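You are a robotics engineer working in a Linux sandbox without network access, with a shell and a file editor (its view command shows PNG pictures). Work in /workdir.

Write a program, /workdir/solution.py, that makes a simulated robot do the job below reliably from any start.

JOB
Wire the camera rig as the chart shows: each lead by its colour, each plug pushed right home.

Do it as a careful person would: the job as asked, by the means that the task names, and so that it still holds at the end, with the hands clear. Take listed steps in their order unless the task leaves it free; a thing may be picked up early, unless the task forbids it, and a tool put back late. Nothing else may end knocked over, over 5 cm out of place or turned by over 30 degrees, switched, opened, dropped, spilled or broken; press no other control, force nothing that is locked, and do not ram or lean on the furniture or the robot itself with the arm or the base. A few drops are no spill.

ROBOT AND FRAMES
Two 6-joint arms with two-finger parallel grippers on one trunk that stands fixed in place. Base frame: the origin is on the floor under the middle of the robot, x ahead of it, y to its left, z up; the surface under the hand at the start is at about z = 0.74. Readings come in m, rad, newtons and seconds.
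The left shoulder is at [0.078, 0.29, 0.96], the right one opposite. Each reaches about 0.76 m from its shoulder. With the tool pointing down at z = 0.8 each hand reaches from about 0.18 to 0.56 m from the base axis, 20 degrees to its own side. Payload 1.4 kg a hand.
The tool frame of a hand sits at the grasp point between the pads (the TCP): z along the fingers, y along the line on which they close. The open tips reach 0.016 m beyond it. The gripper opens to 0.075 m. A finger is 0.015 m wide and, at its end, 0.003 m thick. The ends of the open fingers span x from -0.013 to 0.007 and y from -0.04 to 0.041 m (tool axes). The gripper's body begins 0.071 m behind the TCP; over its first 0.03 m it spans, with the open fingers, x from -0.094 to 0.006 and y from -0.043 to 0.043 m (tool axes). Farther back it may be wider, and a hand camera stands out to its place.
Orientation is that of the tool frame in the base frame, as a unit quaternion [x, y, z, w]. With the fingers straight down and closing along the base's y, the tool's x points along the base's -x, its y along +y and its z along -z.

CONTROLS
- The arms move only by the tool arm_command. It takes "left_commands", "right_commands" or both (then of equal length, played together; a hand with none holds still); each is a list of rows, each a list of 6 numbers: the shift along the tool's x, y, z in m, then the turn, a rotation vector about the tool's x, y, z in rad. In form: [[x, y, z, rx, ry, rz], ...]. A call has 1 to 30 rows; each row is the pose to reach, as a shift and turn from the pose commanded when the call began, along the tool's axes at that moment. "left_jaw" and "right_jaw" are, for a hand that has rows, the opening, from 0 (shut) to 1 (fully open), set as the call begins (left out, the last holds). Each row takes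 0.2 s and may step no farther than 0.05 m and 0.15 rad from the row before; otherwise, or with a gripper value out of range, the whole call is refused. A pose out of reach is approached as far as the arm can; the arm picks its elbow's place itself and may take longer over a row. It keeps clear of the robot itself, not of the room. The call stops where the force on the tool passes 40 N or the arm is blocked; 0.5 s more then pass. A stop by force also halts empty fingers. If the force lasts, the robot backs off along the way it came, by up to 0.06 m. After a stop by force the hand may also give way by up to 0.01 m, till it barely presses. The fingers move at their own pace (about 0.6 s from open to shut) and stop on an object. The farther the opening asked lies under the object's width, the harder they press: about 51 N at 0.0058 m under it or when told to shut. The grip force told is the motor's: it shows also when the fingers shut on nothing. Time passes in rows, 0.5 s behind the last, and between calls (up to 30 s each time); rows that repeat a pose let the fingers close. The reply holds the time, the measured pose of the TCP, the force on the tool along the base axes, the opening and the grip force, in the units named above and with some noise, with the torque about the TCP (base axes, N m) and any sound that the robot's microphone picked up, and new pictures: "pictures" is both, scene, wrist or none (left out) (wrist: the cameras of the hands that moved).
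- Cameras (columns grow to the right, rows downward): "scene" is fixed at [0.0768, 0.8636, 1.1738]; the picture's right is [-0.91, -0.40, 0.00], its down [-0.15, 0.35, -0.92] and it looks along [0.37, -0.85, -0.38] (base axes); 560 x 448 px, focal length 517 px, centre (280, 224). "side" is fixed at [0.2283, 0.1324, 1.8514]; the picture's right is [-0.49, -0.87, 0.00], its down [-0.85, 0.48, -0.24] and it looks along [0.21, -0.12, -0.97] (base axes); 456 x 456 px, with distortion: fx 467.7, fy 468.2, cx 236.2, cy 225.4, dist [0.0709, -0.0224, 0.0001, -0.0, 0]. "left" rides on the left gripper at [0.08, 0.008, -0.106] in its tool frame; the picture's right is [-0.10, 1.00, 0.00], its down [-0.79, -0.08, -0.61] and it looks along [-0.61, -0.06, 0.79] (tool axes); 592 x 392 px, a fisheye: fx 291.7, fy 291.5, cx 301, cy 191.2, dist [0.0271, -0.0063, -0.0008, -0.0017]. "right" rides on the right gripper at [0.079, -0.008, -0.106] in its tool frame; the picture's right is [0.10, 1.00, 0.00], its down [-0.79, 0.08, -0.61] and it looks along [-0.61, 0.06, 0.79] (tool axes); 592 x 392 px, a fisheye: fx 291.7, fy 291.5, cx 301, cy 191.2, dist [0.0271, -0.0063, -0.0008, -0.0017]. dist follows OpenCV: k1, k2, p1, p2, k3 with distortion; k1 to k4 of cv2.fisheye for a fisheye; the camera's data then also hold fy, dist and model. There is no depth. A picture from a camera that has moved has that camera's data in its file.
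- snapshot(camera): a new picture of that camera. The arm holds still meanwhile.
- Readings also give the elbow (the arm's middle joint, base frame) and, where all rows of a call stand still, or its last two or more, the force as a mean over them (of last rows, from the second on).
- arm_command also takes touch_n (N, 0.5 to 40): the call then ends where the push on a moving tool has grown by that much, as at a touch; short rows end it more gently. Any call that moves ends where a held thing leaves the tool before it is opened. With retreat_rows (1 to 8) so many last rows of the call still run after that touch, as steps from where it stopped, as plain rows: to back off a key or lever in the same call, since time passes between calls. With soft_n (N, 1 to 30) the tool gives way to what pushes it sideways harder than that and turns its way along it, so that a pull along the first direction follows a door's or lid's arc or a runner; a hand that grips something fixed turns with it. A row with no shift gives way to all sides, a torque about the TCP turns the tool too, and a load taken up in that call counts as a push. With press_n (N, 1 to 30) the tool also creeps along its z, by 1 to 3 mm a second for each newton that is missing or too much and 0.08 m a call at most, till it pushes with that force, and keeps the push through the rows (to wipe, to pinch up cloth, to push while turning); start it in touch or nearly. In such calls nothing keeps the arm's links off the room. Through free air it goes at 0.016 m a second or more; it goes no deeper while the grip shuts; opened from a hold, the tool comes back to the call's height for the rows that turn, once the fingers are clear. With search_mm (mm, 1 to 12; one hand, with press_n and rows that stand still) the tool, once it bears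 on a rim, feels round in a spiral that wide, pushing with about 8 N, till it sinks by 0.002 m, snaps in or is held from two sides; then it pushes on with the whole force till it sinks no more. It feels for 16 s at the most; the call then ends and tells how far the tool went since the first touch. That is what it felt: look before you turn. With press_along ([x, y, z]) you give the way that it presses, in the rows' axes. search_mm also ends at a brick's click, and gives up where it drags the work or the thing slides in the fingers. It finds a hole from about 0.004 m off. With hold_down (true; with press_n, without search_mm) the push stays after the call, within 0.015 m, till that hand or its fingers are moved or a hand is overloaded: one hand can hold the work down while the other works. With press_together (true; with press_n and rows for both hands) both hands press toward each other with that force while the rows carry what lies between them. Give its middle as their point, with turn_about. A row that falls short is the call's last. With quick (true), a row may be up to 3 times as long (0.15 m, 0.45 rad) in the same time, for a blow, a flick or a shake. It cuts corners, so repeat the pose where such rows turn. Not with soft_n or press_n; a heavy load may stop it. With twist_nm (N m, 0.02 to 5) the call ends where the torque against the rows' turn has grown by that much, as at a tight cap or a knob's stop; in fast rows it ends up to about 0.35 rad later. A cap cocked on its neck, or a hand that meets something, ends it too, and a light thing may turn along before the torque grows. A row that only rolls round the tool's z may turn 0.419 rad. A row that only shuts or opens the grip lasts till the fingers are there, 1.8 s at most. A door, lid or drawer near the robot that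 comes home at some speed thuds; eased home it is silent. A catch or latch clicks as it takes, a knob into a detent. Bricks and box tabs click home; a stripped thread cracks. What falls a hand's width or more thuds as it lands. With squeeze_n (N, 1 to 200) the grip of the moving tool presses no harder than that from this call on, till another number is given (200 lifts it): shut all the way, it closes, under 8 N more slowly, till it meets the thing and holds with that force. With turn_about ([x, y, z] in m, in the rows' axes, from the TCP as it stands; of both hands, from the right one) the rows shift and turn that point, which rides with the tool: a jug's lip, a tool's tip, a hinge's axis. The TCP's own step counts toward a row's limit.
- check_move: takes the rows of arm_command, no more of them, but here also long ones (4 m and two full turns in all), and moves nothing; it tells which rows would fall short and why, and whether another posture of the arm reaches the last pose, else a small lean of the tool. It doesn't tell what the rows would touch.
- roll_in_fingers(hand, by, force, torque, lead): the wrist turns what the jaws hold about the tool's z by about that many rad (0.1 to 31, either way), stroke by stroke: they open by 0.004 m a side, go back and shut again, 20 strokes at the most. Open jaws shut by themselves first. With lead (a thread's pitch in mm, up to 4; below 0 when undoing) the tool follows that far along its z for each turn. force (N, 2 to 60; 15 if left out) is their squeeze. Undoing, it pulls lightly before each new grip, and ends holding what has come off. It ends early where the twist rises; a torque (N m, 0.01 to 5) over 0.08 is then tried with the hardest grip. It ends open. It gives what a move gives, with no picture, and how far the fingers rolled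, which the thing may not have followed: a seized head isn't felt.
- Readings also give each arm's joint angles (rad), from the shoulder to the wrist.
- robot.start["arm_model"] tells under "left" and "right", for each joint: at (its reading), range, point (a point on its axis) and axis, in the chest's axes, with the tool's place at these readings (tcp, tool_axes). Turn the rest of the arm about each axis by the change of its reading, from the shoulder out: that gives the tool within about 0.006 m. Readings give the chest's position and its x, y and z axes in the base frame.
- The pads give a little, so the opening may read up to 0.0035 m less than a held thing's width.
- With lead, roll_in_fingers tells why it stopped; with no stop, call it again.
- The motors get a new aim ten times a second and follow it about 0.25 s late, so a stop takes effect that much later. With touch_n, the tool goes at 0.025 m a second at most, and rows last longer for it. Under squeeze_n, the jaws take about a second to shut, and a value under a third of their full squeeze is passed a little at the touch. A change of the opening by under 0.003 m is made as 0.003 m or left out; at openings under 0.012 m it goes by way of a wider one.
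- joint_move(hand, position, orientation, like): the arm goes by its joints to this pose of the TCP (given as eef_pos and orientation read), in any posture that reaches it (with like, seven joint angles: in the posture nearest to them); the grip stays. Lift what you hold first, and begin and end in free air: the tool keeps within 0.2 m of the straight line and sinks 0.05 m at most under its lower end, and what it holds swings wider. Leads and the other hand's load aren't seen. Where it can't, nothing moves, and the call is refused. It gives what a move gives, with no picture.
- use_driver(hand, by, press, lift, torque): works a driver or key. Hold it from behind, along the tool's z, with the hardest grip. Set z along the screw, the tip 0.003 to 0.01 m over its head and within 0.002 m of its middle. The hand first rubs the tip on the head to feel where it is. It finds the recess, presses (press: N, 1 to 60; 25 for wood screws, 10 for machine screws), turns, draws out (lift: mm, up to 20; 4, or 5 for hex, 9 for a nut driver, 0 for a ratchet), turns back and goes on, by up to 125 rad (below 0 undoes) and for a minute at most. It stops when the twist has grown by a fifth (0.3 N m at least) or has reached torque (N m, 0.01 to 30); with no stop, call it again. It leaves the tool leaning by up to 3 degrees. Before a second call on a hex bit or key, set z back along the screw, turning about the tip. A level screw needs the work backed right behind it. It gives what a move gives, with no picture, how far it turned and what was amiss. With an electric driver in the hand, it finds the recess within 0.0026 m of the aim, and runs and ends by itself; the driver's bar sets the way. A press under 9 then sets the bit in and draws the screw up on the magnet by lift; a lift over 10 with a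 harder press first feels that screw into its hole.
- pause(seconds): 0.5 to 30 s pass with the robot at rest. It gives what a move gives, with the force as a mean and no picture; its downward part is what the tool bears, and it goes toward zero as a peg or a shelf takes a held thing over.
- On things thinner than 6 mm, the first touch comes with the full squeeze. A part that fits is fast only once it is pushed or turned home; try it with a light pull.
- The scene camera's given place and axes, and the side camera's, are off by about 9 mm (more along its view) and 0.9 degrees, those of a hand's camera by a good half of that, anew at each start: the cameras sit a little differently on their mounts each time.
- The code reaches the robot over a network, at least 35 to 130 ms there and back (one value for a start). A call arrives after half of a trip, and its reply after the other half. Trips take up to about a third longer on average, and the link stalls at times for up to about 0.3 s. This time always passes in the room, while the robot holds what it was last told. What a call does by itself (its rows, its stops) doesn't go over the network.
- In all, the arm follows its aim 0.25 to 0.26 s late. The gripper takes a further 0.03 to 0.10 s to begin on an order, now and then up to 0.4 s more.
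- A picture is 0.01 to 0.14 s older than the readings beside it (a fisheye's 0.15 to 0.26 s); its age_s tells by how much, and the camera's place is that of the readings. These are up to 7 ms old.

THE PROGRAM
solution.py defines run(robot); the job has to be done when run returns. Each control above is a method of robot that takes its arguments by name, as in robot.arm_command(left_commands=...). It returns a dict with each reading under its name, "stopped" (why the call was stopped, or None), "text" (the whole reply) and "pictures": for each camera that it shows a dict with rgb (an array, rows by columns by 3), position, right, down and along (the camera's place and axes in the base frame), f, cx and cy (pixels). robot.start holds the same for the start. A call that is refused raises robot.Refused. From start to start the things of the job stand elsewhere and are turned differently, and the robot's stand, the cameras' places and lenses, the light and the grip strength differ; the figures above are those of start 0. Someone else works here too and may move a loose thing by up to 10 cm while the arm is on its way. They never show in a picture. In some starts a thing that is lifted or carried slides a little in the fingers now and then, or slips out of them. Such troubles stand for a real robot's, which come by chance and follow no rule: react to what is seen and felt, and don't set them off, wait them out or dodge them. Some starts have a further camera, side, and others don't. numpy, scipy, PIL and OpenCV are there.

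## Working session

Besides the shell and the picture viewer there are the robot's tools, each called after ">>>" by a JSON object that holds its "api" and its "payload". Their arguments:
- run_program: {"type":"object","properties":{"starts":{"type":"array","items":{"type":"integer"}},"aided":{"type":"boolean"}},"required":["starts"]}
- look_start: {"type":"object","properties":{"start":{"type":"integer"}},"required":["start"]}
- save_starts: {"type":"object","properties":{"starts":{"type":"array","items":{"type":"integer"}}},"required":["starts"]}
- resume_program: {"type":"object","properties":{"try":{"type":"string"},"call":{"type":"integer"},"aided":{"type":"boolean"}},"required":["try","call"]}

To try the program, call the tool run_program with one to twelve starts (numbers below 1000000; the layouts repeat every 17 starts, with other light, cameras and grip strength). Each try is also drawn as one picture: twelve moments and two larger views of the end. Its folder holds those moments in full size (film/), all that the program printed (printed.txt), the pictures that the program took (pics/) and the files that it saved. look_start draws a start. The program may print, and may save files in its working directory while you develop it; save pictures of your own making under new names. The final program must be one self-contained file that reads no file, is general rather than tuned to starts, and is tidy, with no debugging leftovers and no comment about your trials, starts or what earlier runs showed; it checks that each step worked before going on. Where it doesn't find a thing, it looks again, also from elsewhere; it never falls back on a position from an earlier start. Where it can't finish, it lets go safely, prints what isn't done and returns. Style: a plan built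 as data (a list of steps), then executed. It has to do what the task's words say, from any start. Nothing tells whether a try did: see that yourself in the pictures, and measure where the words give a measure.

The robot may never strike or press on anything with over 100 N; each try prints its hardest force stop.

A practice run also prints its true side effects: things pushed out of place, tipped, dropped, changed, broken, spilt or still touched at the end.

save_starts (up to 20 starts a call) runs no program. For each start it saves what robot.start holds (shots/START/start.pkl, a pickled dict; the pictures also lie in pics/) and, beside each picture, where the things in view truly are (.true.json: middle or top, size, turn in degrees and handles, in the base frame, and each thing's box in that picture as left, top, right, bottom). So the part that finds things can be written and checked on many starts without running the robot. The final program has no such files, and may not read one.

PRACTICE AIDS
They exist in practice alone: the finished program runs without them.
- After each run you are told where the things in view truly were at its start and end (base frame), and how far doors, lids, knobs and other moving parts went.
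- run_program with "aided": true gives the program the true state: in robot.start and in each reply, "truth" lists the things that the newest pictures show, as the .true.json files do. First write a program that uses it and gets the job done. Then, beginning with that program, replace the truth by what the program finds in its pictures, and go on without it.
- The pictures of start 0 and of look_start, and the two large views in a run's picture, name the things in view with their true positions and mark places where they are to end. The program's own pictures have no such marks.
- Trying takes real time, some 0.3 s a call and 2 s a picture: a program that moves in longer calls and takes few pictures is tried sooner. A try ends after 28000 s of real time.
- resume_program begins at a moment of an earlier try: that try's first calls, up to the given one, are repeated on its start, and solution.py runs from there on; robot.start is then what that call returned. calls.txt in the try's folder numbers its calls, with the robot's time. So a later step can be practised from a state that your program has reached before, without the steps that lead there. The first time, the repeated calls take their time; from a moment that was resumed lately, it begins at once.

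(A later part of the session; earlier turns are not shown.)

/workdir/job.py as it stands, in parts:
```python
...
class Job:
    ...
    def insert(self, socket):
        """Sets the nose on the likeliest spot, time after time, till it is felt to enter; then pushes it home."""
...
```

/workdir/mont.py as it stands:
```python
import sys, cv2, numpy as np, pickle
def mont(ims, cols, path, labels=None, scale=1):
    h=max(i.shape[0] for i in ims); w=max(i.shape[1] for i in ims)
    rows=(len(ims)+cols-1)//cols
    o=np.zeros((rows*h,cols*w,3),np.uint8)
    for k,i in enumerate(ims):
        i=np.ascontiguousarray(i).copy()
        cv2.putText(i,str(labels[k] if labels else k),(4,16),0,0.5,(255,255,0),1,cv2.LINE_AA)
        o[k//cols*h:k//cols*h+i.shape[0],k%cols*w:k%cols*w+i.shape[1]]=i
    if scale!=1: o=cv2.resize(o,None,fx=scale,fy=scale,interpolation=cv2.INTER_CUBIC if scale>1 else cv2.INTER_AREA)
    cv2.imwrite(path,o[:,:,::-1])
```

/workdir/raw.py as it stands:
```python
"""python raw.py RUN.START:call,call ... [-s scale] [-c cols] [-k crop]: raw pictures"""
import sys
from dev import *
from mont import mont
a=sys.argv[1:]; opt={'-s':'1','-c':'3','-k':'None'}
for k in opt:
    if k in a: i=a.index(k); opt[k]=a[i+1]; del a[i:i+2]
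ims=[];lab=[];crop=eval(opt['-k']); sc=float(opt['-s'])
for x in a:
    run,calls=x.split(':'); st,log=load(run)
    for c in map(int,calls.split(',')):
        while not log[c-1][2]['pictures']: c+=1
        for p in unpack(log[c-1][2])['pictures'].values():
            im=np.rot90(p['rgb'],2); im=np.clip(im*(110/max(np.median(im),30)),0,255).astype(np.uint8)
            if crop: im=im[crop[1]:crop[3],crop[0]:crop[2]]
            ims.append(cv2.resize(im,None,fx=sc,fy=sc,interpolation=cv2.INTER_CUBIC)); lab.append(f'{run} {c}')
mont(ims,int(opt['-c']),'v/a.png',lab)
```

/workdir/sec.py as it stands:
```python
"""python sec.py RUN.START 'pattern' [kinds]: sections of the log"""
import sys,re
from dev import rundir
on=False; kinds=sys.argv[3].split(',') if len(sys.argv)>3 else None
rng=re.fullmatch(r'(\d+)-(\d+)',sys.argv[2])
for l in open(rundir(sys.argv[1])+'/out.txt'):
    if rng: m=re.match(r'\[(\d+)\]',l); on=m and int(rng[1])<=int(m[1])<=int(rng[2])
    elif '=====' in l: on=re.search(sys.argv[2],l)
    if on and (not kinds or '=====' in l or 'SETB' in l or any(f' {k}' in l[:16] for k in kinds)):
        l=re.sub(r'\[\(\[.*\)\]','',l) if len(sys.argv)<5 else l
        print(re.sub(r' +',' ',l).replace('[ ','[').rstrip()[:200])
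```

View /workdir/v/a.png

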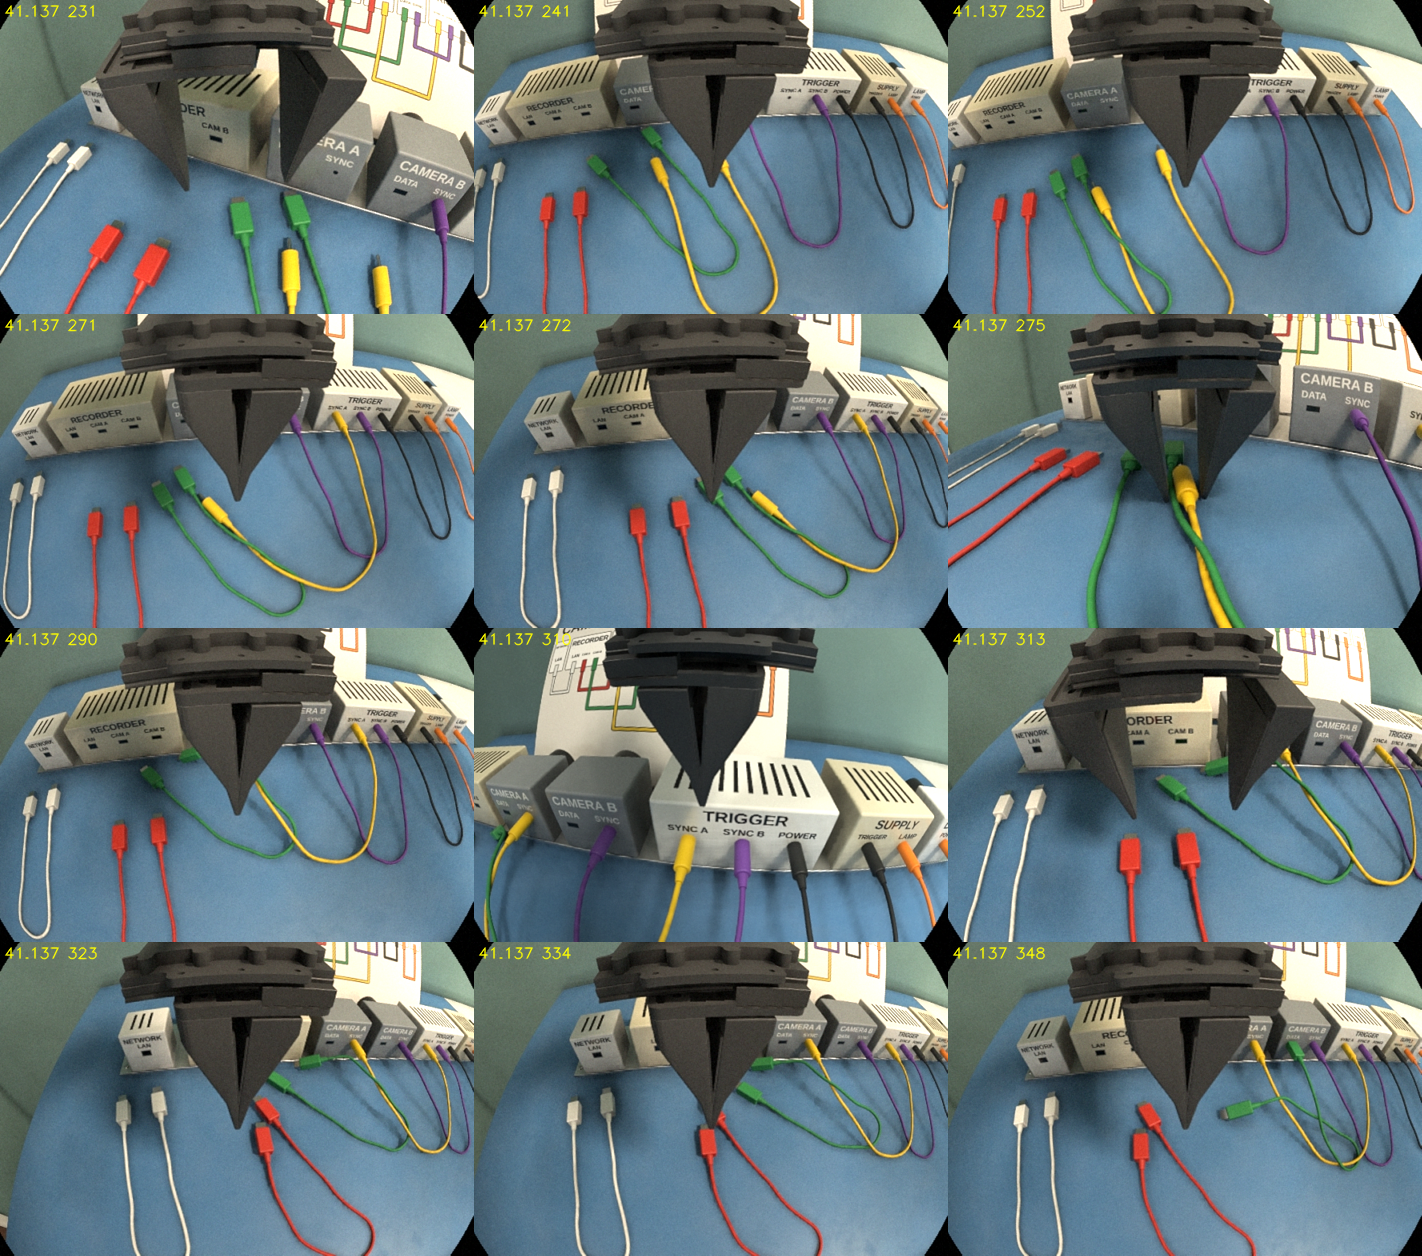

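```bash
cd /workdir && python sec.py 41.142 160-480 tow,put,note,way,width,seat,parting,topple | cut -c1-175 | grep -v "note.*wh(.*wh(" | head -150
```

```text
[162] seat CAMERA B/SYNC 28 [0.8 -0.6 -0.2 0.0 -0.3 -0.3] 0.77 1.0 [0.8 0.4]
[162] note 28 [0.1 0.1 0.4 -0.1 -0.1 -0.2] gr(-73,85,24 s1.28 c0.00 v0.00 t1) gr(-93,130,25 s1.30 c0.00 v0.00 t1)
[163] note 26 [0.3 0.9 0.0 -0.2 -0.3 -0.3] ye(-133,12,-20 s1.37 c0.10 v0.00 t13) ye(-140,-15,-12 s1.32 c0.08 v0.00 t10) gr(-73,86,24 s1.23 c0.00 v0.00 t22) gr(-93,131,24 s1.24
[165] note 28 [-0.5 0.3 -2.6 0.9 -0.1 -0.3] ye(-139,-14,-13 s1.30 c0.10 v0.00 t10) ye(-133,13,-20 s1.38 c0.07 v0.00 t11) gr(-93,131,24 s1.26 c0.00 v0.00 t18) re(-56,199,-16 s1
[165] ===== yellow TRIGGER/SYNC A [-139.4 -14.2 -35.4 0.0 0.0 -12.6] try 1
[166] note 17 [-0.5 0.7 0.0 0.0 -0.1 -0.1] gr(-93,131,23 s1.27 c0.00 v0.00 t6) gr(-73,86,23 s1.28 c0.00 v0.00 t7)
[166] tow green left [-93.3 131.3 -36.0 0.0 0.0 23.4] [-24.0 0.0 0.0 0.0 0.0 0.0] 24 False lean 0 0.0
[169] width 0.0159 58.9
[169] put down [-98.0 163.3 -35.8 0.0 0.0 33.7]
[169] way [-93.2 132.2 -33.3] top -15
[174] note 23 [-0.2 -0.3 0.5 -0.1 -0.2 0.1] gr(-73,86,23 s1.29 c0.00 v0.00 t5) gr(-100,162,34 s1.17 c0.00 v0.00 t5) re(-56,199,-16 s1.36 c0.06 v0.00 t22)
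[175] note 25 [-0.1 -0.2 -1.0 0.2 -0.1 0.1] ye(-140,-14,-14 s1.25 c0.04 v0.00 t9) ye(-132,11,-22 s1.31 c0.09 v0.00 t11) gr(-100,162,34 s1.26 c0.00 v0.00 t19) re(-56,199,-16 s1
[176] note 29 [-0.8 0.2 -1.2 0.3 0.1 0.0] ye(-140,-15,-13 s1.30 c0.10 v0.00 t8) ye(-131,11,-22 s1.35 c0.00 v0.00 t10) gr(-73,86,24 s1.24 c0.00 v0.00 t21) gr(-100,162,36 s1.23 
[176] ===== yellow TRIGGER/SYNC A [-139.6 -15.1 -35.4 0.0 0.0 -12.9] try 1
[177] note 16 [-0.1 0.2 1.0 -0.1 -0.1 0.1] gr(-72,86,23 s1.27 c0.00 v0.00 t6) gr(-100,161,35 s1.16 c0.00 v0.00 t6) re(-56,198,-15 s1.36 c0.00 v0.00 t22) re(-41,247,-14 s1.34 c
[177] tow green left [-72.4 85.8 -36.0 0.0 0.0 23.3] [-24.0 0.0 0.0 0.0 0.0 0.0] 24 False lean 0 0.0
[180] width 0.0159 59.0
[180] put down [-86.0 117.8 -35.8 0.0 0.0 35.4]
[180] way [-71.3 86.2 -33.3] top -15
[185] note 17 [-0.4 -0.2 1.1 -0.1 -0.1 0.0] gr(-89,117,37 s1.26 c0.00 v0.00 t5) gr(-101,162,35 s1.11 c0.00 v0.00 t7)
[186] note 24 [0.2 -0.7 -0.8 0.1 -0.2 0.2] ye(-140,-16,-18 s1.34 c0.11 v0.00 t9) ye(-133,15,-26 s1.33 c0.09 v0.00 t11) gr(-100,162,34 s1.23 c0.00 v0.00 t18) gr(-89,117,37 s1.1
[187] note 30 [-0.4 0.4 -1.0 0.3 0.1 -0.0] ye(-140,-17,-17 s1.34 c0.09 v0.00 t8) ye(-133,14,-26 s1.31 c0.00 v0.00 t10) gr(-89,116,38 s1.33 c0.00 v0.00 t21) gr(-101,162,36 s1.1
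[187] ===== yellow TRIGGER/SYNC A [-140.2 -17.1 -35.4 0.0 0.0 -16.8] try 1
[189] note 21 [0.3 -0.1 -1.0 -0.2 -0.1 0.0] ye(-134,14,-26 s1.28 c0.03 v0.00 t8) ye(-141,-17,-17 s1.31 c0.04 v0.00 t7) gr(-102,161,36 s1.23 c0.00 v0.00 t16) gr(-90,115,37 s1.2
[192] width 0.0115 58.8
[192] way [-137.4 -14.5 -34.4] top 14
[200] seat TRIGGER/SYNC A 26 [1.1 0.0 -0.3 0.0 -0.5 -0.3] 0.92 1.0 [1.1 0.8]
[200] note 26 [-0.1 0.7 0.7 0.1 -0.1 0.0] ye(-42,22,21 s1.37 c0.00 v0.00 t6) gr(-95,112,84 s1.24 c0.00 v0.00 t21)
[201] note 23 [0.1 0.2 -0.8 -0.3 -0.2 -0.0] gr(-131,124,80 s1.36 c0.00 v0.00 t22) gr(-95,113,84 s1.27 c0.00 v0.00 t8) re(-56,198,-15 s1.34 c0.00 v0.00 t22) re(-41,247,-15 s1.3
[203] note 21 [0.1 -0.7 0.6 -0.2 -0.3 -0.0] gr(-131,126,80 s1.27 c0.00 v0.00 t22) re(-56,198,-16 s1.33 c0.07 v0.00 t22) re(-41,246,-16 s1.36 c0.05 v0.00 t22) wh(-32,316,-10 s1
[203] ===== yellow CAMERA A/SYNC [-41.8 22.2 -35.4 0.0 0.0 20.6] try 1
[204] note 18 [0.2 0.4 0.1 -0.1 0.0 0.2] ye(-42,22,23 s1.35 c0.05 v0.00 t6) gr(-131,124,80 s1.25 c0.00 v0.00 t8) gr(-96,113,85 s1.29 c0.00 v0.00 t18) re(-56,198,-15 s1.32 c0.0
[204] tow green right [-131.1 124.5 -36.0 0.0 0.0 79.8] [-24.0 0.0 0.0 0.0 0.0 0.0] 24 False lean 0 0.0
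[208] width 0.0159 59.6
[208] put down [-122.0 172.5 -35.8 0.0 0.0 23.8]
[208] way [-130.1 125.7 -34.6] top -15
[214] note 17 [-0.2 -0.8 0.2 -0.2 -0.1 -0.2] ye(-12,37,-9 s1.29 c0.01 v0.00 t21) gr(-139,163,67 s1.16 c0.00 v0.00 t22) re(-56,198,-16 s1.34 c0.10 v0.00 t22)
[215] note 25 [0.2 0.2 -0.3 0.1 -0.1 0.1] gr(-139,163,67 s1.11 c0.00 v0.00 t22) re(-56,198,-16 s1.33 c0.08 v0.00 t22) re(-41,246,-16 s1.34 c0.01 v0.00 t22) wh(-32,316,-10 s1.2
[216] note 28 [-0.4 0.4 -1.1 0.4 0.1 -0.1] gr(-138,162,65 s1.14 c0.00 v0.00 t22) gr(-77,146,79 s1.35 c0.00 v0.00 t12) re(-56,198,-16 s1.33 c0.00 v0.00 t22) re(-41,246,-15 s1.3
[216] ===== yellow CAMERA A/SYNC [-11.5 36.6 -35.3 0.0 0.0 -8.9] try 1
[217] note 22 [-0.5 1.8 0.0 0.0 0.4 -0.1] ye(-11,37,-8 s1.35 c0.04 v0.00 t9) gr(-76,146,79 s1.28 c0.00 v0.00 t22) re(-55,198,-15 s1.38 c0.00 v0.00 t0)
[217] tow yellow left [-11.5 36.8 -35.4 0.0 0.0 -8.5] [-24.0 0.0 0.0 0.0 0.0 0.0] 35 False lean 0 0.04
[220] width 0.0115 58.7
[220] put down [-56.0 16.8 -35.3 0.0 0.0 -17.1]
[220] way [-68.6 36.8 -31.4] top -15
[225] note 16 [-0.6 1.0 0.7 0.1 0.2 0.1] ye(-32,47,9 s1.38 c0.07 v0.00 t11) gr(-80,133,72 s1.32 c0.00 v0.00 t22)
[226] note 25 [0.2 -1.0 -0.1 0.1 -0.4 0.2] gr(-142,141,62 s1.27 c0.00 v0.00 t22) gr(-81,133,73 s1.27 c0.00 v0.00 t9) re(-56,198,-16 s1.34 c0.00 v0.00 t22) re(-41,247,-15 s1.33
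[227] note 25 [0.2 -0.6 0.7 -0.3 -0.2 0.2] gr(-143,141,63 s1.17 c0.00 v0.00 t22) re(-56,198,-16 s1.33 c0.07 v0.00 t22) re(-41,246,-15 s1.33 c0.03 v0.00 t22) wh(-32,316,-10 s1.
[227] ===== yellow CAMERA A/SYNC [-31.6 47.2 -35.4 0.0 0.0 9.0] try 2
[228] note 14 [-0.6 -0.5 0.3 -0.0 -0.1 -0.1] ye(-32,47,9 s1.36 c0.11 v0.00 t11) gr(-143,140,62 s1.14 c0.00 v0.00 t7) re(-56,198,-15 s1.32 c0.05 v0.00 t7) re(-41,246,-16 s1.32 
[228] tow green left [-143.2 140.3 -35.9 0.0 0.0 62.3] [-24.0 0.0 0.0 0.0 0.0 0.0] 24 False lean 0 0.0
[231] width 0.0159 58.9
[231] put down [-86.0 172.3 -35.8 0.0 0.0 14.3]
[231] way [-141.7 140.8 -35.0] top -15
[236] note 18 [-0.1 0.2 0.0 -0.2 -0.0 -0.1] gr(-90,172,52 s1.32 c0.00 v0.00 t22) gr(-65,160,79 s1.34 c0.00 v0.00 t22) re(-56,198,-16 s1.36 c0.07 v0.00 t14) wh(-29,315,-10 s1.0
[238] ===== search yellow
[240] note 22 [-0.2 1.8 0.7 0.2 -0.3 -0.3] gr(-65,159,79 s1.38 c0.00 v0.00 t16) gr(-90,171,53 s1.33 c0.00 v0.00 t22) re(-56,198,-16 s1.35 c0.02 v0.00 t22) re(-41,246,-15 s1.33
[242] note 21 [-0.7 0.2 0.2 0.4 -0.1 -0.1] gr(-65,160,80 s1.34 c0.00 v0.00 t6) gr(-90,171,53 s1.24 c0.00 v0.00 t22) re(-56,198,-16 s1.33 c0.03 v0.00 t22) re(-41,246,-16 s1.34 
[244] note 19 [0.0 0.5 0.4 0.2 -0.1 -0.1] ye(2,58,-6 s1.07 c0.11 v0.00 t22) gr(-65,159,79 s1.33 c0.00 v0.00 t22) gr(-91,170,54 s1.27 c0.00 v0.00 t22) re(-56,198,-15 s1.34 c0.0
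[244] ===== yellow CAMERA A/SYNC [1.9 58.2 -35.3 0.0 0.0 -6.1] try 2
[246] note 25 [-0.7 0.1 -1.4 0.1 0.3 -0.1] ye(2,57,-7 s1.03 c0.06 v0.00 t12) gr(-65,160,79 s1.34 c0.00 v0.00 t22) re(-55,198,-15 s1.36 c0.00 v0.00 t2) re(-40,246,-15 s1.35 c0.
[246] tow yellow left [2.2 57.0 -35.3 0.0 0.0 -7.0] [-51.0 -0.3 -3.5 0.0 0.0 3.0] 24 False lean 0 0.0
[249] width 0.0045 58.9
[249] put down [-74.0 17.0 -35.3 0.0 0.0 -26.6]
[249] way [-68.6 57.0 -31.3] top -31
[254] note 15 [0.0 1.1 0.4 0.2 0.0 -0.0] ye(-42,66,20 s1.39 c0.03 v0.00 t18) gr(-96,133,76 s1.20 c0.10 v0.00 t22)
[255] note 24 [0.5 -0.5 0.0 0.1 -0.3 0.2] gr(-97,133,76 s1.10 c0.63 v0.00 t22) gr(-113,131,53 s1.00 c0.04 v0.00 t22) re(-56,198,-16 s1.35 c0.00 v0.00 t22) re(-41,247,-15 s1.35
[256] ===== yellow CAMERA A/SYNC [-42.4 66.4 -35.4 0.0 0.0 20.4] try 3
[257] note 21 [-1.0 -0.1 -0.7 0.0 0.3 -0.1] ye(-42,66,20 s1.38 c0.04 v0.00 t6) gr(-96,133,76 s1.10 c0.24 v0.00 t8) re(-55,198,-15 s1.35 c0.00 v0.00 t15) re(-41,246,-15 s1.36 c
[260] width 0.0115 58.9
[260] way [-40.3 65.1 -32.2] top 0
[268] seat CAMERA A/SYNC 24 [1.4 -0.1 -0.4 -0.0 -0.2 0.4] 0.94 1.0 [1.4 1.1]
[268] note 24 [0.2 -0.5 0.6 -0.1 -0.1 0.1] re(-41,247,-15 s1.36 c0.00 v0.00 t3)
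[269] note 24 [0.6 -0.4 0.3 0.1 -0.4 0.1] gr(-113,132,53 s1.07 c0.05 v0.00 t22) re(-56,199,-16 s1.32 c0.07 v0.00 t22) re(-41,246,-16 s1.34 c0.02 v0.00 t22) wh(-32,316,-10 s1.2
[270] note 19 [0.2 -0.4 0.3 -0.3 -0.1 0.3] gr(-97,133,76 s1.00 c0.68 v0.00 t22) gr(-114,133,54 s1.13 c0.02 v0.00 t22) re(-41,247,-16 s1.35 c0.13 v0.00 t22) wh(-22,365,-10 s1.2
[270] ===== green RECORDER/CAM B [-114.4 132.9 -35.9 0.0 0.0 54.0] try 1
[271] note 16 [-0.3 -0.6 -0.7 -0.2 0.2 -0.0] gr(-96,137,77 s0.86 c0.82 v0.00 t22) gr(-112,136,53 s0.99 c0.00 v0.00 t18) re(-41,247,-17 s1.39 c0.03 v0.00 t6) re(-56,199,-17 s1.
[271] tow red left [-40.9 246.6 -35.9 0.0 0.0 -16.7] [-24.0 0.0 0.0 0.0 0.0 0.0] 24 False lean 0 0.02
[274] width 0.0159 59.2
[274] put down [-56.0 286.6 -35.8 0.0 0.0 -3.0]
[274] way [-39.2 246.0 -33.4] top -15
[279] note 16 [-0.4 0.1 0.4 -0.2 0.1 -0.1] gr(-96,137,77 s0.87 c0.77 v0.00 t12) gr(-113,136,54 s1.00 c0.00 v0.00 t8) re(-58,284,-4 s1.30 c0.06 v0.00 t6) re(-56,199,-18 s1.32 c
[280] note 18 [0.7 0.8 0.7 0.3 -0.3 -0.0] gr(-97,133,77 s0.99 c0.64 v0.00 t22) gr(-114,133,53 s1.12 c0.01 v0.00 t22) re(-59,284,-4 s1.34 c0.05 v0.00 t21) wh(-22,365,-11 s1.26 
[281] note 26 [0.2 -0.1 -1.0 0.3 -0.1 -0.1] gr(-113,132,52 s1.07 c0.01 v0.00 t22) re(-56,198,-16 s1.31 c0.11 v0.00 t22) re(-58,283,-3 s1.35 c0.03 v0.00 t22) wh(-32,316,-10 s1.
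[281] ===== green RECORDER/CAM B [-113.1 131.5 -35.9 0.0 0.0 52.0] try 1
[282] note 12 [-1.2 0.1 -0.2 -0.0 0.3 0.4] gr(-96,136,77 s0.91 c0.79 v0.00 t22) gr(-113,135,53 s1.02 c0.02 v0.00 t22) re(-58,284,-3 s1.35 c0.03 v0.00 t2) re(-56,199,-17 s1.36 
[282] tow red left [-55.6 198.8 -36.0 0.0 0.0 -16.9] [-29.0 0.0 0.0 0.0 0.0 0.0] 24 False lean 0 0.03
[285] width 0.0161 59.0
[285] put down [-62.0 238.8 -35.8 0.0 0.0 -2.8]
[285] way [-54.7 197.3 -33.1] top -15
[290] note 23 [-0.3 1.3 0.6 -0.3 0.0 0.1] gr(-96,136,76 s0.89 c0.77 v0.00 t21) gr(-113,135,53 s1.00 c0.00 v0.00 t13) re(-63,238,-2 s1.34 c0.03 v0.00 t6) re(-58,284,-3 s1.34 c0
[291] note 18 [0.7 -0.2 -0.2 0.2 -0.4 -0.1] gr(-97,133,76 s0.97 c0.64 v0.00 t22) gr(-114,133,53 s1.10 c0.01 v0.00 t22) re(-64,238,-1 s1.39 c0.06 v0.00 t20) re(-58,284,-3 s1.33
[292] note 26 [0.2 -0.1 -0.9 0.3 -0.0 0.0] gr(-114,132,53 s1.10 c0.01 v0.00 t22) re(-63,237,-0 s1.35 c0.08 v0.00 t21) re(-58,284,-2 s1.35 c0.00 v0.00 t22) wh(-32,316,-10 s1.25
[292] ===== green RECORDER/CAM B [-113.8 132.1 -35.9 0.0 0.0 53.1] try 1
[293] note 14 [-0.0 0.7 -0.4 0.1 0.0 0.1] gr(-97,132,76 s1.13 c0.43 v0.00 t13) gr(-114,131,53 s1.02 c0.03 v0.00 t6)
[296] width 0.0161 58.8
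[296] way [-110.6 130.5 -33.9] top 0
[307] seat RECORDER/CAM B 23 [0.7 -0.4 -0.5 -1.7 -1.1 2.2] 0.9 1.0 [1.0 0.7]
[309] ===== green CAMERA B/DATA [-74.7 178.3 -35.8 0.0 0.0 117.7] try 1
[310] note 20 [-0.4 0.4 0.2 -0.1 0.1 0.0] gr(-74,177,118 s1.18 c0.02 v0.00 t22)
[310] tow green left [-73.9 176.7 -35.9 0.0 0.0 117.8] [-29.0 0.0 0.0 0.0 0.0 0.0] 24 True lean 0 0.0
[315] width 0.0046 58.9
[315] SETBACK pick the grip is not on the plug alone
[319] ===== search green
[320] note 23 [0.1 -0.2 -1.1 0.3 0.0 -0.0] gr(-60,190,102 s1.24 c0.00 v0.00 t2) re(-64,237,-0 s1.34 c0.07 v0.00 t21) re(-58,284,-2 s1.34 c0.02 v0.00 t22) wh(-32,316,-10 s1.25 
[320] ===== green CAMERA B/DATA [-60.1 190.0 -35.8 0.0 0.0 101.6] try 2
[321] note 19 [-0.5 -0.1 -0.0 -0.1 0.2 0.1] gr(-60,190,100 s1.27 c0.01 v0.00 t16)
[321] tow green left [-59.6 189.9 -35.9 0.0 0.0 100.3] [-56.0 -0.9 -2.9 0.0 0.0 3.0] 24 True lean 0 0.0
[324] width 0.0019 58.7
[324] put down [-59.6 189.9 -35.9 0.0 0.0 100.3]
[324] way [-69.7 159.9 -31.9] snared top -32
[329] note 19 [-0.3 0.3 0.3 -0.1 0.1 0.0] gr(-60,188,98 s1.29 c0.00 v0.00 t15) reE(-63,235,-1 s1.07 c0.00 v0.02 t22)
[331] ===== green CAMERA B/DATA [-59.8 184.8 -35.8 0.0 0.0 98.3] try 3
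[332] note 19 [-0.8 -0.1 -0.2 0.2 0.2 -0.0] gr(-60,188,99 s1.25 c0.00 v0.00 t16)
[332] tow green left [-60.3 187.9 -35.9 0.0 0.0 98.6] [-24.0 0.0 0.0 0.0 0.0 0.0] 8 True lean 0 0.0
[332] parting [15.8 2.4 -0.0]
[333] parting [2.0 0.3 -0.0]
[336] width 0.0158 58.8
[336] put down [-56.0 35.9 -35.8 0.0 0.0 33.7]
[336] way [-69.4 153.6 -35.7] snared top 20
[342] note 12 [-0.1 0.9 -0.9 0.4 0.0 0.2] gr(-68,93,67 s1.05 c0.36 v0.00 t15) re(-64,237,1 s1.35 c0.00 v0.00 t21)
[344] note 24 [0.3 -0.0 0.1 -0.3 -0.1 0.1] gr(-69,89,68 s1.09 c0.51 v0.00 t17) re(-64,238,-0 s1.32 c0.08 v0.00 t20) re(-58,284,-3 s1.32 c0.11 v0.00 t22) wh(-32,315,-11 s1.30 c
[344] ===== green CAMERA B/DATA [-68.9 89.0 -35.8 0.0 0.0 67.5] try 4
[345] note 17 [-1.0 0.3 -0.2 0.1 0.2 -0.1] gr(-70,90,68 s1.09 c0.34 v0.00 t10)
[345] tow green right [-69.5 90.4 -35.8 0.0 0.0 67.6] [-61.4 -4.7 -3.0 0.0 0.0 18.0] 24 False lean 0 0.0
[346] parting [8.0 -0.6 -0.0]
[349] width 0.0018 59.3
[349] put down [-116.0 82.4 -35.8 0.0 0.0 25.4]
[349] way [-82.9 62.9 -31.8] snared top -32
[354] note 11 [1.0 -1.6 -0.1 -0.4 -0.1 -0.4] grE(-59,131,38 s1.02 c0.11 v0.00 t0)
[357] note 18 [-0.2 -0.3 0.5 -0.2 -0.1 0.1] gr(-61,106,38 s1.28 c0.00 v0.00 t16) re(-64,238,-1 s1.41 c0.06 v0.00 t20) re(-58,284,-3 s1.33 c0.06 v0.00 t21) wh(-21,365,-10 s1.29
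[357] ===== green CAMERA B/DATA [-61.4 106.1 -35.8 0.0 0.0 37.8] try 5
[358] note 15 [-1.0 0.4 -0.4 0.1 0.2 -0.1] gr(-61,105,38 s1.26 c0.00 v0.00 t6) re(-58,283,-2 s1.37 c0.00 v0.00 t22)
[358] tow green left [-61.0 105.3 -36.0 0.0 0.0 37.6] [-24.0 0.0 0.0 0.0 0.0 0.0] 35 False lean 0 0.0
[358] parting [-7.3 9.5 0.0]
[361] width 0.0158 59.1
[361] put down [-56.0 29.3 -35.8 0.0 0.0 13.1]
[361] way [-84.7 87.2 -33.0] snared top 18
[366] note 23 [-0.1 0.5 0.0 0.2 0.1 0.2] gr(-63,47,-0 s1.24 c0.05 v0.00 t3) re(-63,237,1 s1.38 c0.00 v0.00 t11) re(-58,283,-2 s1.32 c0.00 v0.00 t6)
[367] note 22 [0.0 -0.6 0.1 -0.0 -0.2 -0.0] re(-63,237,0 s1.38 c0.00 v0.00 t22) re(-58,283,-2 s1.37 c0.01 v0.00 t22) wh(-32,316,-10 s1.27 c0.23 v0.00 t22)
[368] note 23 [0.5 -0.0 0.5 -0.2 -0.1 0.2] gr(-64,43,-4 s1.14 c0.49 v0.00 t15) re(-64,238,-0 s1.37 c0.09 v0.00 t20) re(-58,283,-3 s1.36 c0.02 v0.00 t22) wh(-32,316,-10 s1.27 c
[368] ===== green CAMERA B/DATA [-63.5 43.2 -35.8 0.0 0.0 -4.3] try 6
[369] note 20 [-0.5 -0.3 -0.9 0.1 0.1 -0.1] gr(-63,46,-2 s1.35 c0.18 v0.00 t6) re(-63,237,1 s1.39 c0.00 v0.00 t4)
[369] parting [-0.1 -4.0 -0.0]
[372] width 0.0159 59.3
[372] way [-92.4 48.0 -28.3] snared top 8
[373] SETBACK carry the plug has shifted in the fingers
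[374] put down [-62.0 17.9 -35.8 0.0 0.0 -12.1]
[374] way [-64.3 18.9 3.5] top 4
[379] note 21 [0.3 0.3 0.2 0.1 -0.2 0.2] gr(-62,29,-15 s1.34 c0.17 v0.00 t4) re(-63,237,-0 s1.37 c0.00 v0.00 t22) re(-58,283,-2 s1.35 c0.02 v0.00 t22) wh(-32,316,-10 s1.24 c0.
```

```bash
cd /workdir && python raw.py 41.142:164,176,187,203,216,227,244,256,270,292,309,331 -c 3 -s 0.8
```

```text
(no output)
```

View /workdir/v/a.png

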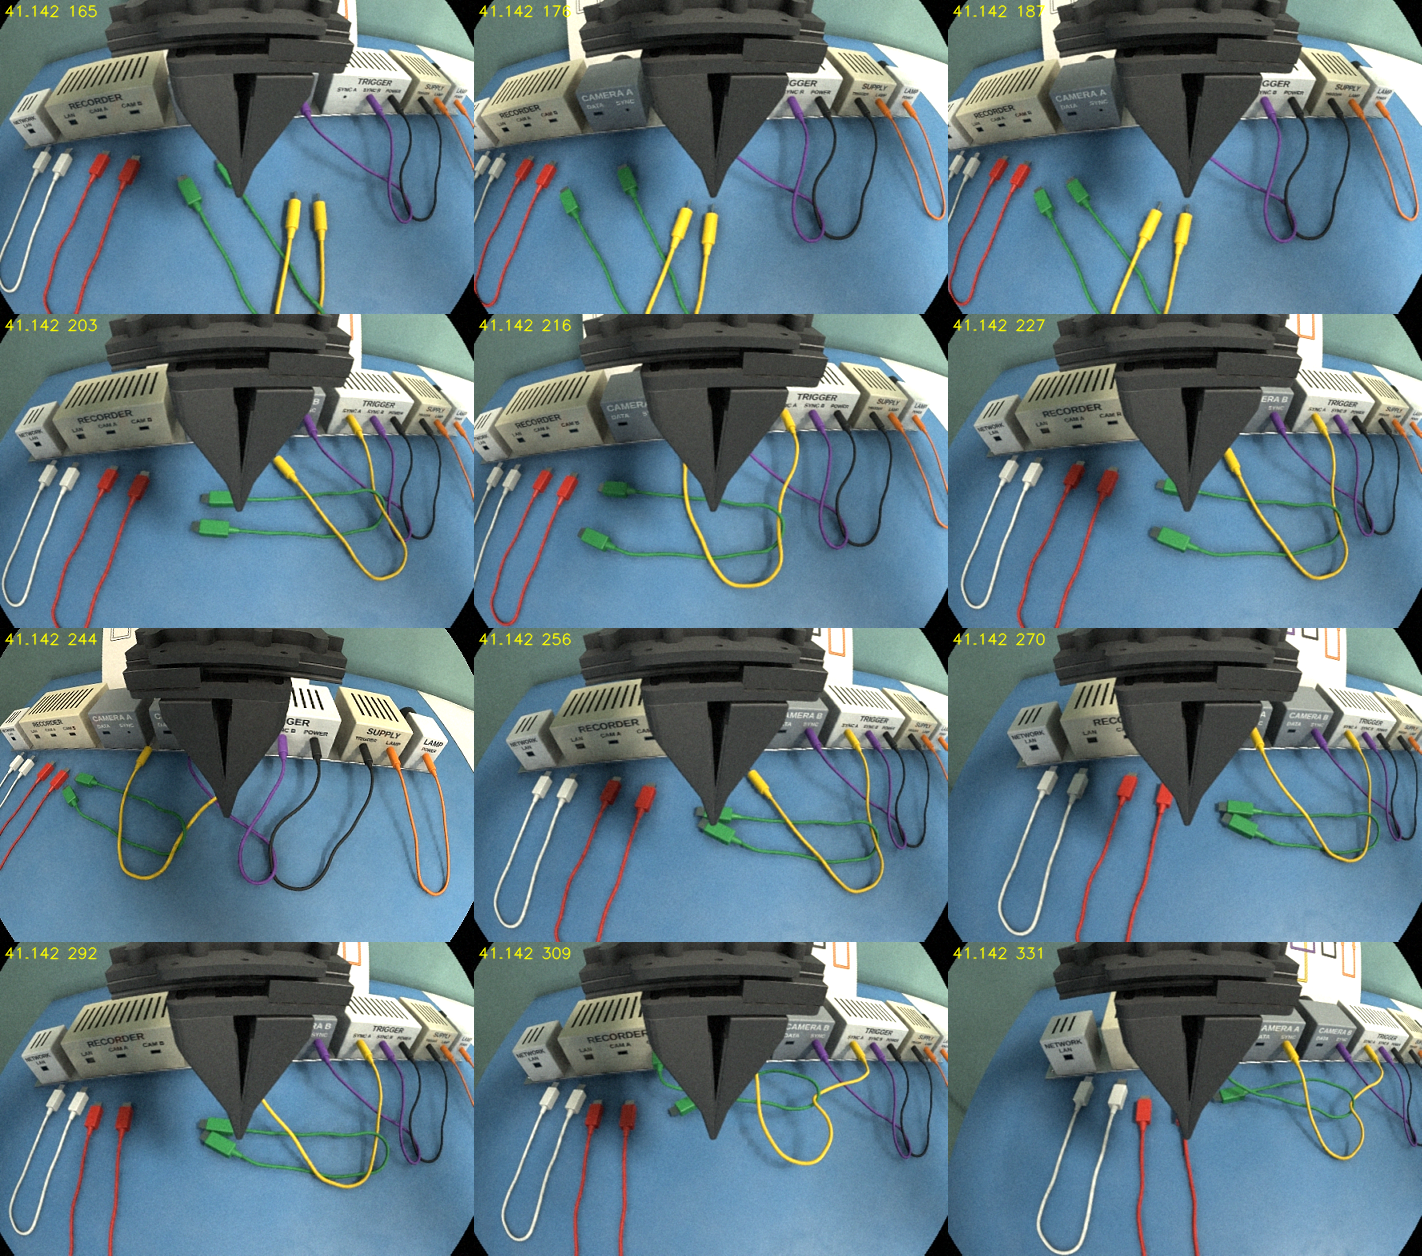

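```bash
cd /workdir && ls shots | head -5; ls shots | wc -l; for s in 1009 1026 1043 1060 1077 1094; do ls shots/$s/pics | tr '\n' ' '; echo; done; grep -n "SOCKETS = " -A18 lib.py; grep -n "^STEP\|^COURSES\|def course_scores" -A6 lib.py
```

```text
0
1
10
1000
1001
140
000_left.json 000_left.png 000_left.true.json 000_right.json 000_right.png 000_right.true.json 000_scene.json 000_scene.png 000_scene.true.json 000_side.json 000_side.png 000_side.true.json 
000_left.json 000_left.png 000_left.true.json 000_right.json 000_right.png 000_right.true.json 000_scene.json 000_scene.png 000_scene.true.json 000_side.json 000_side.png 000_side.true.json 
000_left.json 000_left.png 000_left.true.json 000_right.json 000_right.png 000_right.true.json 000_scene.json 000_scene.png 000_scene.true.json 000_side.json 000_side.png 000_side.true.json 
000_left.json 000_left.png 000_left.true.json 000_right.json 000_right.png 000_right.true.json 000_scene.json 000_scene.png 000_scene.true.json 000_side.json 000_side.png 000_side.true.json 
000_left.json 000_left.png 000_left.true.json 000_right.json 000_right.png 000_right.true.json 000_scene.json 000_scene.png 000_scene.true.json 000_side.json 000_side.png 000_side.true.json 
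000_left.json 000_left.png 000_left.true.json 000_right.json 000_right.png 000_right.true.json 000_scene.json 000_scene.png 000_scene.true.json 000_side.json 000_side.png 000_side.true.json 
125:SOCKETS = {
126-    "NETWORK/LAN": ("lan", 386.5, 18.0),
127-    "RECORDER/LAN": ("lan", 296.5, 18.0),
128-    "RECORDER/CAM A": ("usb", 246.5, 28.45),
129-    "RECORDER/CAM B": ("usb", 196.5, 28.45),
130-    "CAMERA A/DATA": ("usb", 122.5, 23.5),
131-    "CAMERA A/SYNC": ("jack", 80.5, 24.2),
132-    "CAMERA B/DATA": ("usb", 17.5, 23.5),
133-    "CAMERA B/SYNC": ("jack", -24.5, 24.2),
134-    "TRIGGER/SYNC A": ("jack", -96.5, 32.8),
135-    "TRIGGER/SYNC B": ("jack", -141.5, 32.8),
136-    "TRIGGER/POWER": ("dc", -186.5, 32.7),
137-    "SUPPLY/TRIGGER": ("dc", -262.5, 34.7),
138-    "SUPPLY/LAMP": ("dc", -310.5, 25.4),
139-    "LAMP/POWER": ("dc", -386.5, 32.7),
140-}
141-# name: y, z, width and height of its title in mm, light (1) or dark (-1) lettering
142-DEVICES = {
143-    "NETWORK": (386.5, 23.7, 53.2, 7.8, -1),
592:COURSES = cord_courses()
593:STEP = 6 * MM
594-
595-
596:def course_scores(span):
597-    """Small scores for the courses, the best for that of a cord whose other end is plugged in so far to the left."""
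598-    return -abs(COURSES[..., 1] - 0.38 * span * np.linspace(-0.3, 1, COURSES.shape[1]).clip(0) ** 2).mean(1)
599-
600-
601-class Ground:
602-    """A view laid flat, a millimetre to the cell, at the height of the lying plugs' axes."""
```

```bash
cd /workdir && cat > /tmp/m.py <<'E'
import cv2,numpy as np,sys
sys.path.insert(0,'/workdir')
from mont import mont
ims=[];lab=[]
for s,c in ((1009,'left'),(1043,'left'),(1060,'left'),(1077,'left')):
    im=cv2.imread(f'shots/{s}/pics/000_{c}.png')[:,:,::-1]
    im=np.rot90(im,2)
    ims.append(cv2.resize(np.ascontiguousarray(im[150:392,200:592]),None,fx=2,fy=2,interpolation=cv2.INTER_CUBIC)); lab.append(f'{s} {c}')
mont(ims,2,'v/a.png',lab)
E
python /tmp/m.py
```

```text
(no output)
```

View /workdir/v/a.png

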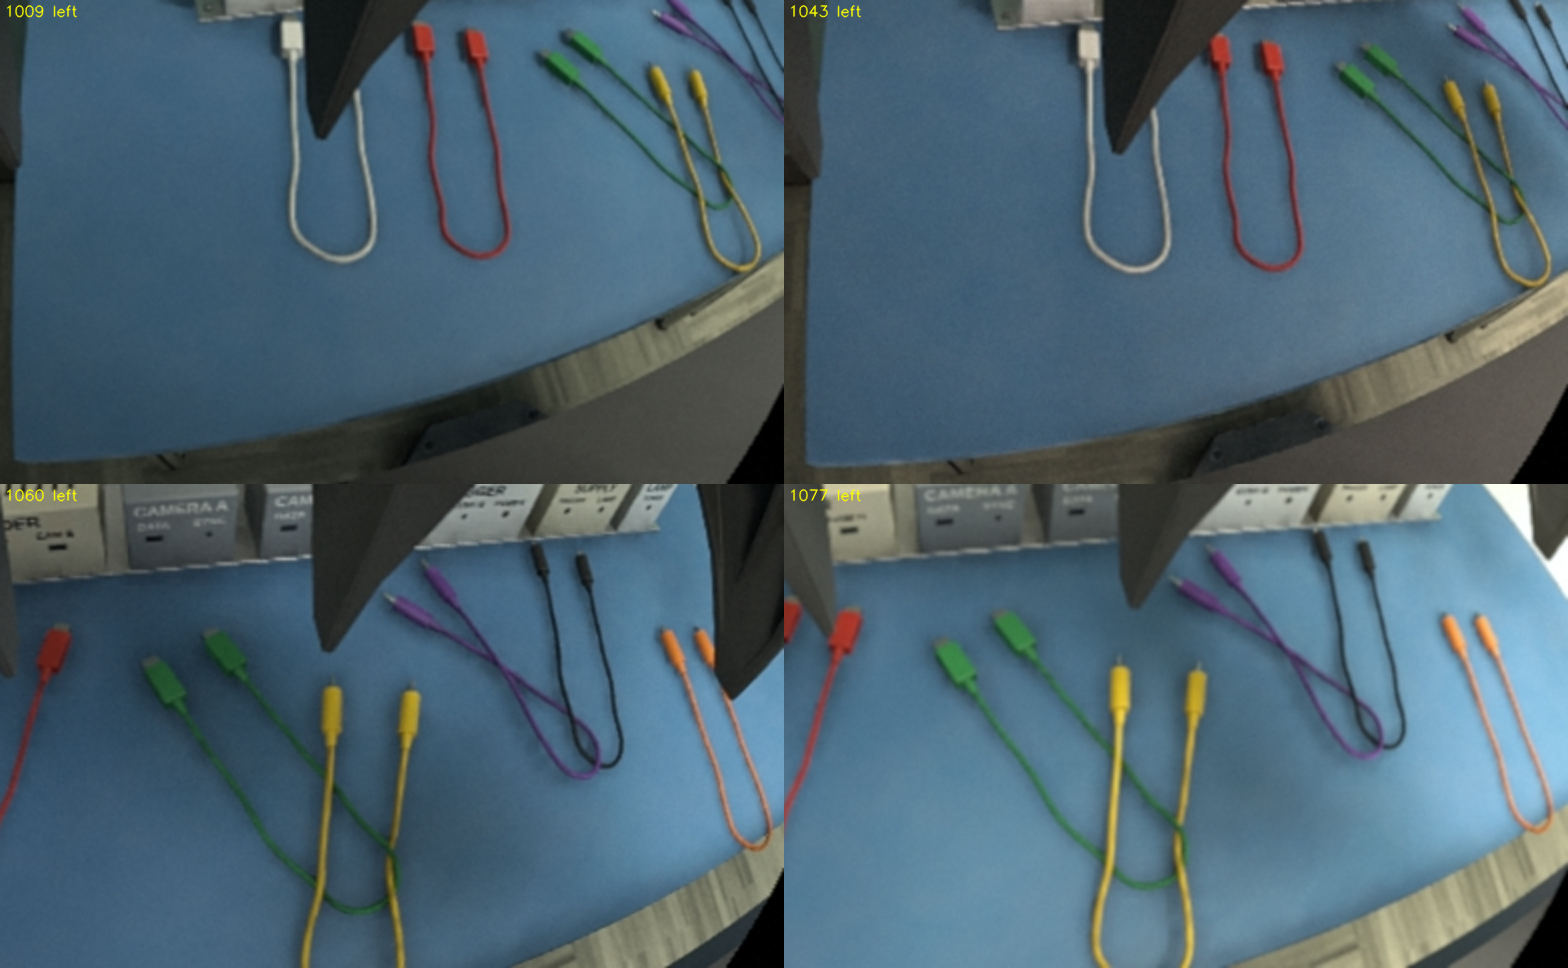

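```bash
cd /workdir && for d in runs/*; do s=${d##*start}; l=$((s%17)); r=$(basename $d); r=${r%%_*}; if [ $l = 6 -o $l = 1 ] && [ $((10#$r)) -ge 24 ] && [ -f $d/out.txt ]; then echo "== $r.$s layout $l"; grep -E "===== (green|yellow)|tow (green|yellow)|SETBACK|seat (CAMERA|RECORDER/CAM B|TRIGGER/SYNC A)" $d/out.txt | sed -E 's/ +/ /g' | awk '/=====/{printf "\n  %s %s %s%s %s %s %s", $1,$3,$4,$5,$6,$7,$8} /tow/{printf " >%s", $3} /SETBACK/{printf " !%s",$3}' | head -30; echo; fi; done 2>/dev/null | cut -c1-100 | grep -v "yellow" | head -120
```

```text
== 025.1 layout 1
  [232] green CAMERAB/DATA [-66.2 128.6 -33.3
  [242] green CAMERAB/DATA [-62.2 130.8 -35.9
  [255] green RECORDER/CAMB [-99.8 146.0 -35.8 >green
  [265] green RECORDER/CAMB [-119.5 161.2 -35.9 !pick
== 025.6 layout 6
  [208] green CAMERAB/DATA [-111.7 148.4 -35.9
  [218] green CAMERAB/DATA [-111.6 148.3 -35.9
  [228] green CAMERAB/DATA [-111.7 148.3 -35.9
  [242] green RECORDER/CAMB [-147.1 132.0 -35.9 >green
  [253] green RECORDER/CAMB [-114.8 155.2 -35.9
== 026.18 layout 1
  [232] green CAMERAB/DATA [-53.0 143.2 -35.9
  [242] green CAMERAB/DATA [-53.5 144.3 -35.9
  [255] green RECORDER/CAMB [-96.0 142.1 -35.8
== 026.23 layout 6
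  [223] green CAMERAB/DATA [-101.2 144.8 -33.3
  [233] green CAMERAB/DATA [-99.7 145.9 -35.9
  [248] green RECORDER/CAMB [-148.2 130.3 -35.9 >green
  [259] green RECORDER/CAMB [-111.8 157.2 -35.9
== 027.1 layout 1
  [226] green CAMERAB/DATA [-43.4 172.7 -35.8
  [237] green CAMERAB/DATA [-43.3 172.8 -35.8
  [252] green RECORDER/CAMB [-78.9 170.9 -35.9
== 027.23 layout 6
  [208] green CAMERAB/DATA [-92.5 130.0 -35.8
  [219] green CAMERAB/DATA [-92.5 130.1 -35.8
  [230] green CAMERAB/DATA [-92.5 130.1 -35.9
  [245] green RECORDER/CAMB [-118.8 135.1 -35.9
== 027.6 layout 6
  [291] green CAMERAB/DATA [-90.5 166.6 -35.9
  [302] green CAMERAB/DATA [-90.4 166.6 -35.9
  [313] green CAMERAB/DATA [-90.4 166.7 -35.9
  [327] green RECORDER/CAMB [-127.6 189.5 -35.9 !insert
== 028.23 layout 6
  [289] green CAMERAB/DATA [-89.6 124.5 -35.9
  [300] green CAMERAB/DATA [-89.6 124.2 -35.9
  [311] green CAMERAB/DATA [-89.6 124.3 -35.9
  [325] green RECORDER/CAMB [-124.7 131.1 -35.9
== 028.6 layout 6
  [231] green CAMERAB/DATA [-91.3 130.0 -35.9
  [242] green CAMERAB/DATA [-91.3 130.1 -35.9
  [253] green CAMERAB/DATA [-91.3 130.2 -35.9
  [269] green RECORDER/CAMB [-117.5 130.1 -35.9
== 033.120 layout 1
  [341] green CAMERAB/DATA [-57.1 135.3 -35.9
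  [364] green RECORDER/CAMB [-85.0 181.8 -35.8
  [380] green CAMERAB/DATA [-26.0 124.6 -35.8
== 033.125 layout 6
  [273] green CAMERAB/DATA [-92.5 133.6 -35.9
  [284] green CAMERAB/DATA [-92.4 133.5 -35.8
  [295] green CAMERAB/DATA [-92.5 133.5 -35.9
  [310] green RECORDER/CAMB [-130.0 141.7 -35.9
== 039.1026 layout 6
  [236] green RECORDER/CAMB [-113.1 129.0 -35.9
  [247] green RECORDER/CAMB [-112.4 128.0 -35.9
  [258] green RECORDER/CAMB [-112.4 128.2 -35.9
  [272] green CAMERAB/DATA [-66.8 175.9 -35.8 >green !pick
  [279] green CAMERAB/DATA [-65.1 177.3 -35.8 >green !pick
  [287] green CAMERAB/DATA [-59.8 182.5 -35.8
  [298] green CAMERAB/DATA [-59.8 183.1 -35.8 >green !pick
  [306] green CAMERAB/DATA [-53.6 184.6 -35.8 !approach
  [311] green CAMERAB/DATA [-53.7 184.7 -35.8 !approach
  [316] green CAMERAB/DATA [-53.3 184.7 -35.8 !approach
  [321] green CAMERAB/DATA [-53.0 184.5 -35.8 !approach !approach !approach !approach !approach !app
  [437] green CAMERAB/DATA [-53.7 184.5 -35.8 !approach
  [442] green CAMERAB/DATA [-53.4 184.7 -35.8 !approach
  [447] green CAMERAB/DATA [-53.2 184.4 -35.8 !approach
  [452] green CAMERAB/DATA [-53.9 185.2 -35.8 !approach
  [457] green CAMERAB/DATA [-53.3 184.5 -35.8 !approach
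== 039.120 layout 1
  [236] green CAMERAB/DATA [-57.4 135.9 -35.8
  [247] green CAMERAB/DATA [-57.5 135.8 -35.8
  [261] green RECORDER/CAMB [-72.5 167.5 -35.9
== 040.1026 layout 6
  [236] green RECORDER/CAMB [-113.1 129.0 -35.9
  [247] green RECORDER/CAMB [-112.4 128.0 -35.9
  [258] green RECORDER/CAMB [-112.4 128.2 -35.9
  [272] green CAMERAB/DATA [-66.8 175.9 -35.8 >green !pick
  [279] green CAMERAB/DATA [-65.1 177.3 -35.8 >green !pick
  [287] green CAMERAB/DATA [-59.8 182.5 -35.8
  [298] green CAMERAB/DATA [-59.8 183.1 -35.8 >green !pick
  [306] green CAMERAB/DATA [-53.6 184.6 -35.8 >green
  [318] green CAMERAB/DATA [-104.5 175.6 -35.9
== 041.137 layout 1
  [311] green CAMERAB/DATA [-28.3 217.7 -35.9
  [323] green CAMERAB/DATA [-28.6 218.0 -35.8 >green
  [334] green CAMERAB/DATA [-56.0 173.7 -35.8
  [348] green RECORDER/CAMB [-93.0 134.8 -33.3 >green
  [360] green RECORDER/CAMB [-90.2 133.7 -33.3 >green
  [373] green RECORDER/CAMB [-142.1 117.1 -35.8 >green
  [385] green RECORDER/CAMB [-141.0 117.7 -35.8 >green !pick
  [392] green RECORDER/CAMB [-168.6 93.5 -35.8 >green
  [405] green RECORDER/CAMB [-94.6 17.5 -35.8 >green !pick
  [411] green RECORDER/CAMB [-59.6 0.9 -35.8 >green
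== 041.142 layout 6
  [270] green RECORDER/CAMB [-114.4 132.9 -35.9
  [281] green RECORDER/CAMB [-113.1 131.5 -35.9
  [292] green RECORDER/CAMB [-113.8 132.1 -35.9
  [309] green CAMERAB/DATA [-74.7 178.3 -35.8 >green !pick
  [320] green CAMERAB/DATA [-60.1 190.0 -35.8 >green
  [331] green CAMERAB/DATA [-59.8 184.8 -35.8 >green
  [344] green CAMERAB/DATA [-68.9 89.0 -35.8 >green
  [357] green CAMERAB/DATA [-61.4 106.1 -35.8 >green
  [368] green CAMERAB/DATA [-63.5 43.2 -35.8 !carry
  [380] green CAMERAB/DATA [-62.7 28.9 -35.9 !carry !pick
== 041.159 layout 6
  [300] green RECORDER/CAMB [-149.5 114.5 -35.9
  [311] green RECORDER/CAMB [-149.3 112.6 -35.9
  [322] green RECORDER/CAMB [-148.3 112.2 -35.8
  [336] green CAMERAB/DATA [-19.1 87.4 -35.8 >green
  [347] green CAMERAB/DATA [-77.4 -4.4 -35.9
== 041.176 layout 6
  [266] green CAMERAB/DATA [-92.0 138.1 -35.8
  [277] green CAMERAB/DATA [-92.0 138.4 -35.9
  [288] green CAMERAB/DATA [-91.9 138.6 -35.9
  [303] green RECORDER/CAMB [-119.0 142.2 -35.9
== 041.193 layout 6
  [261] green CAMERAB/DATA [-93.6 136.1 -35.9
  [272] green CAMERAB/DATA [-93.8 136.1 -35.8
```

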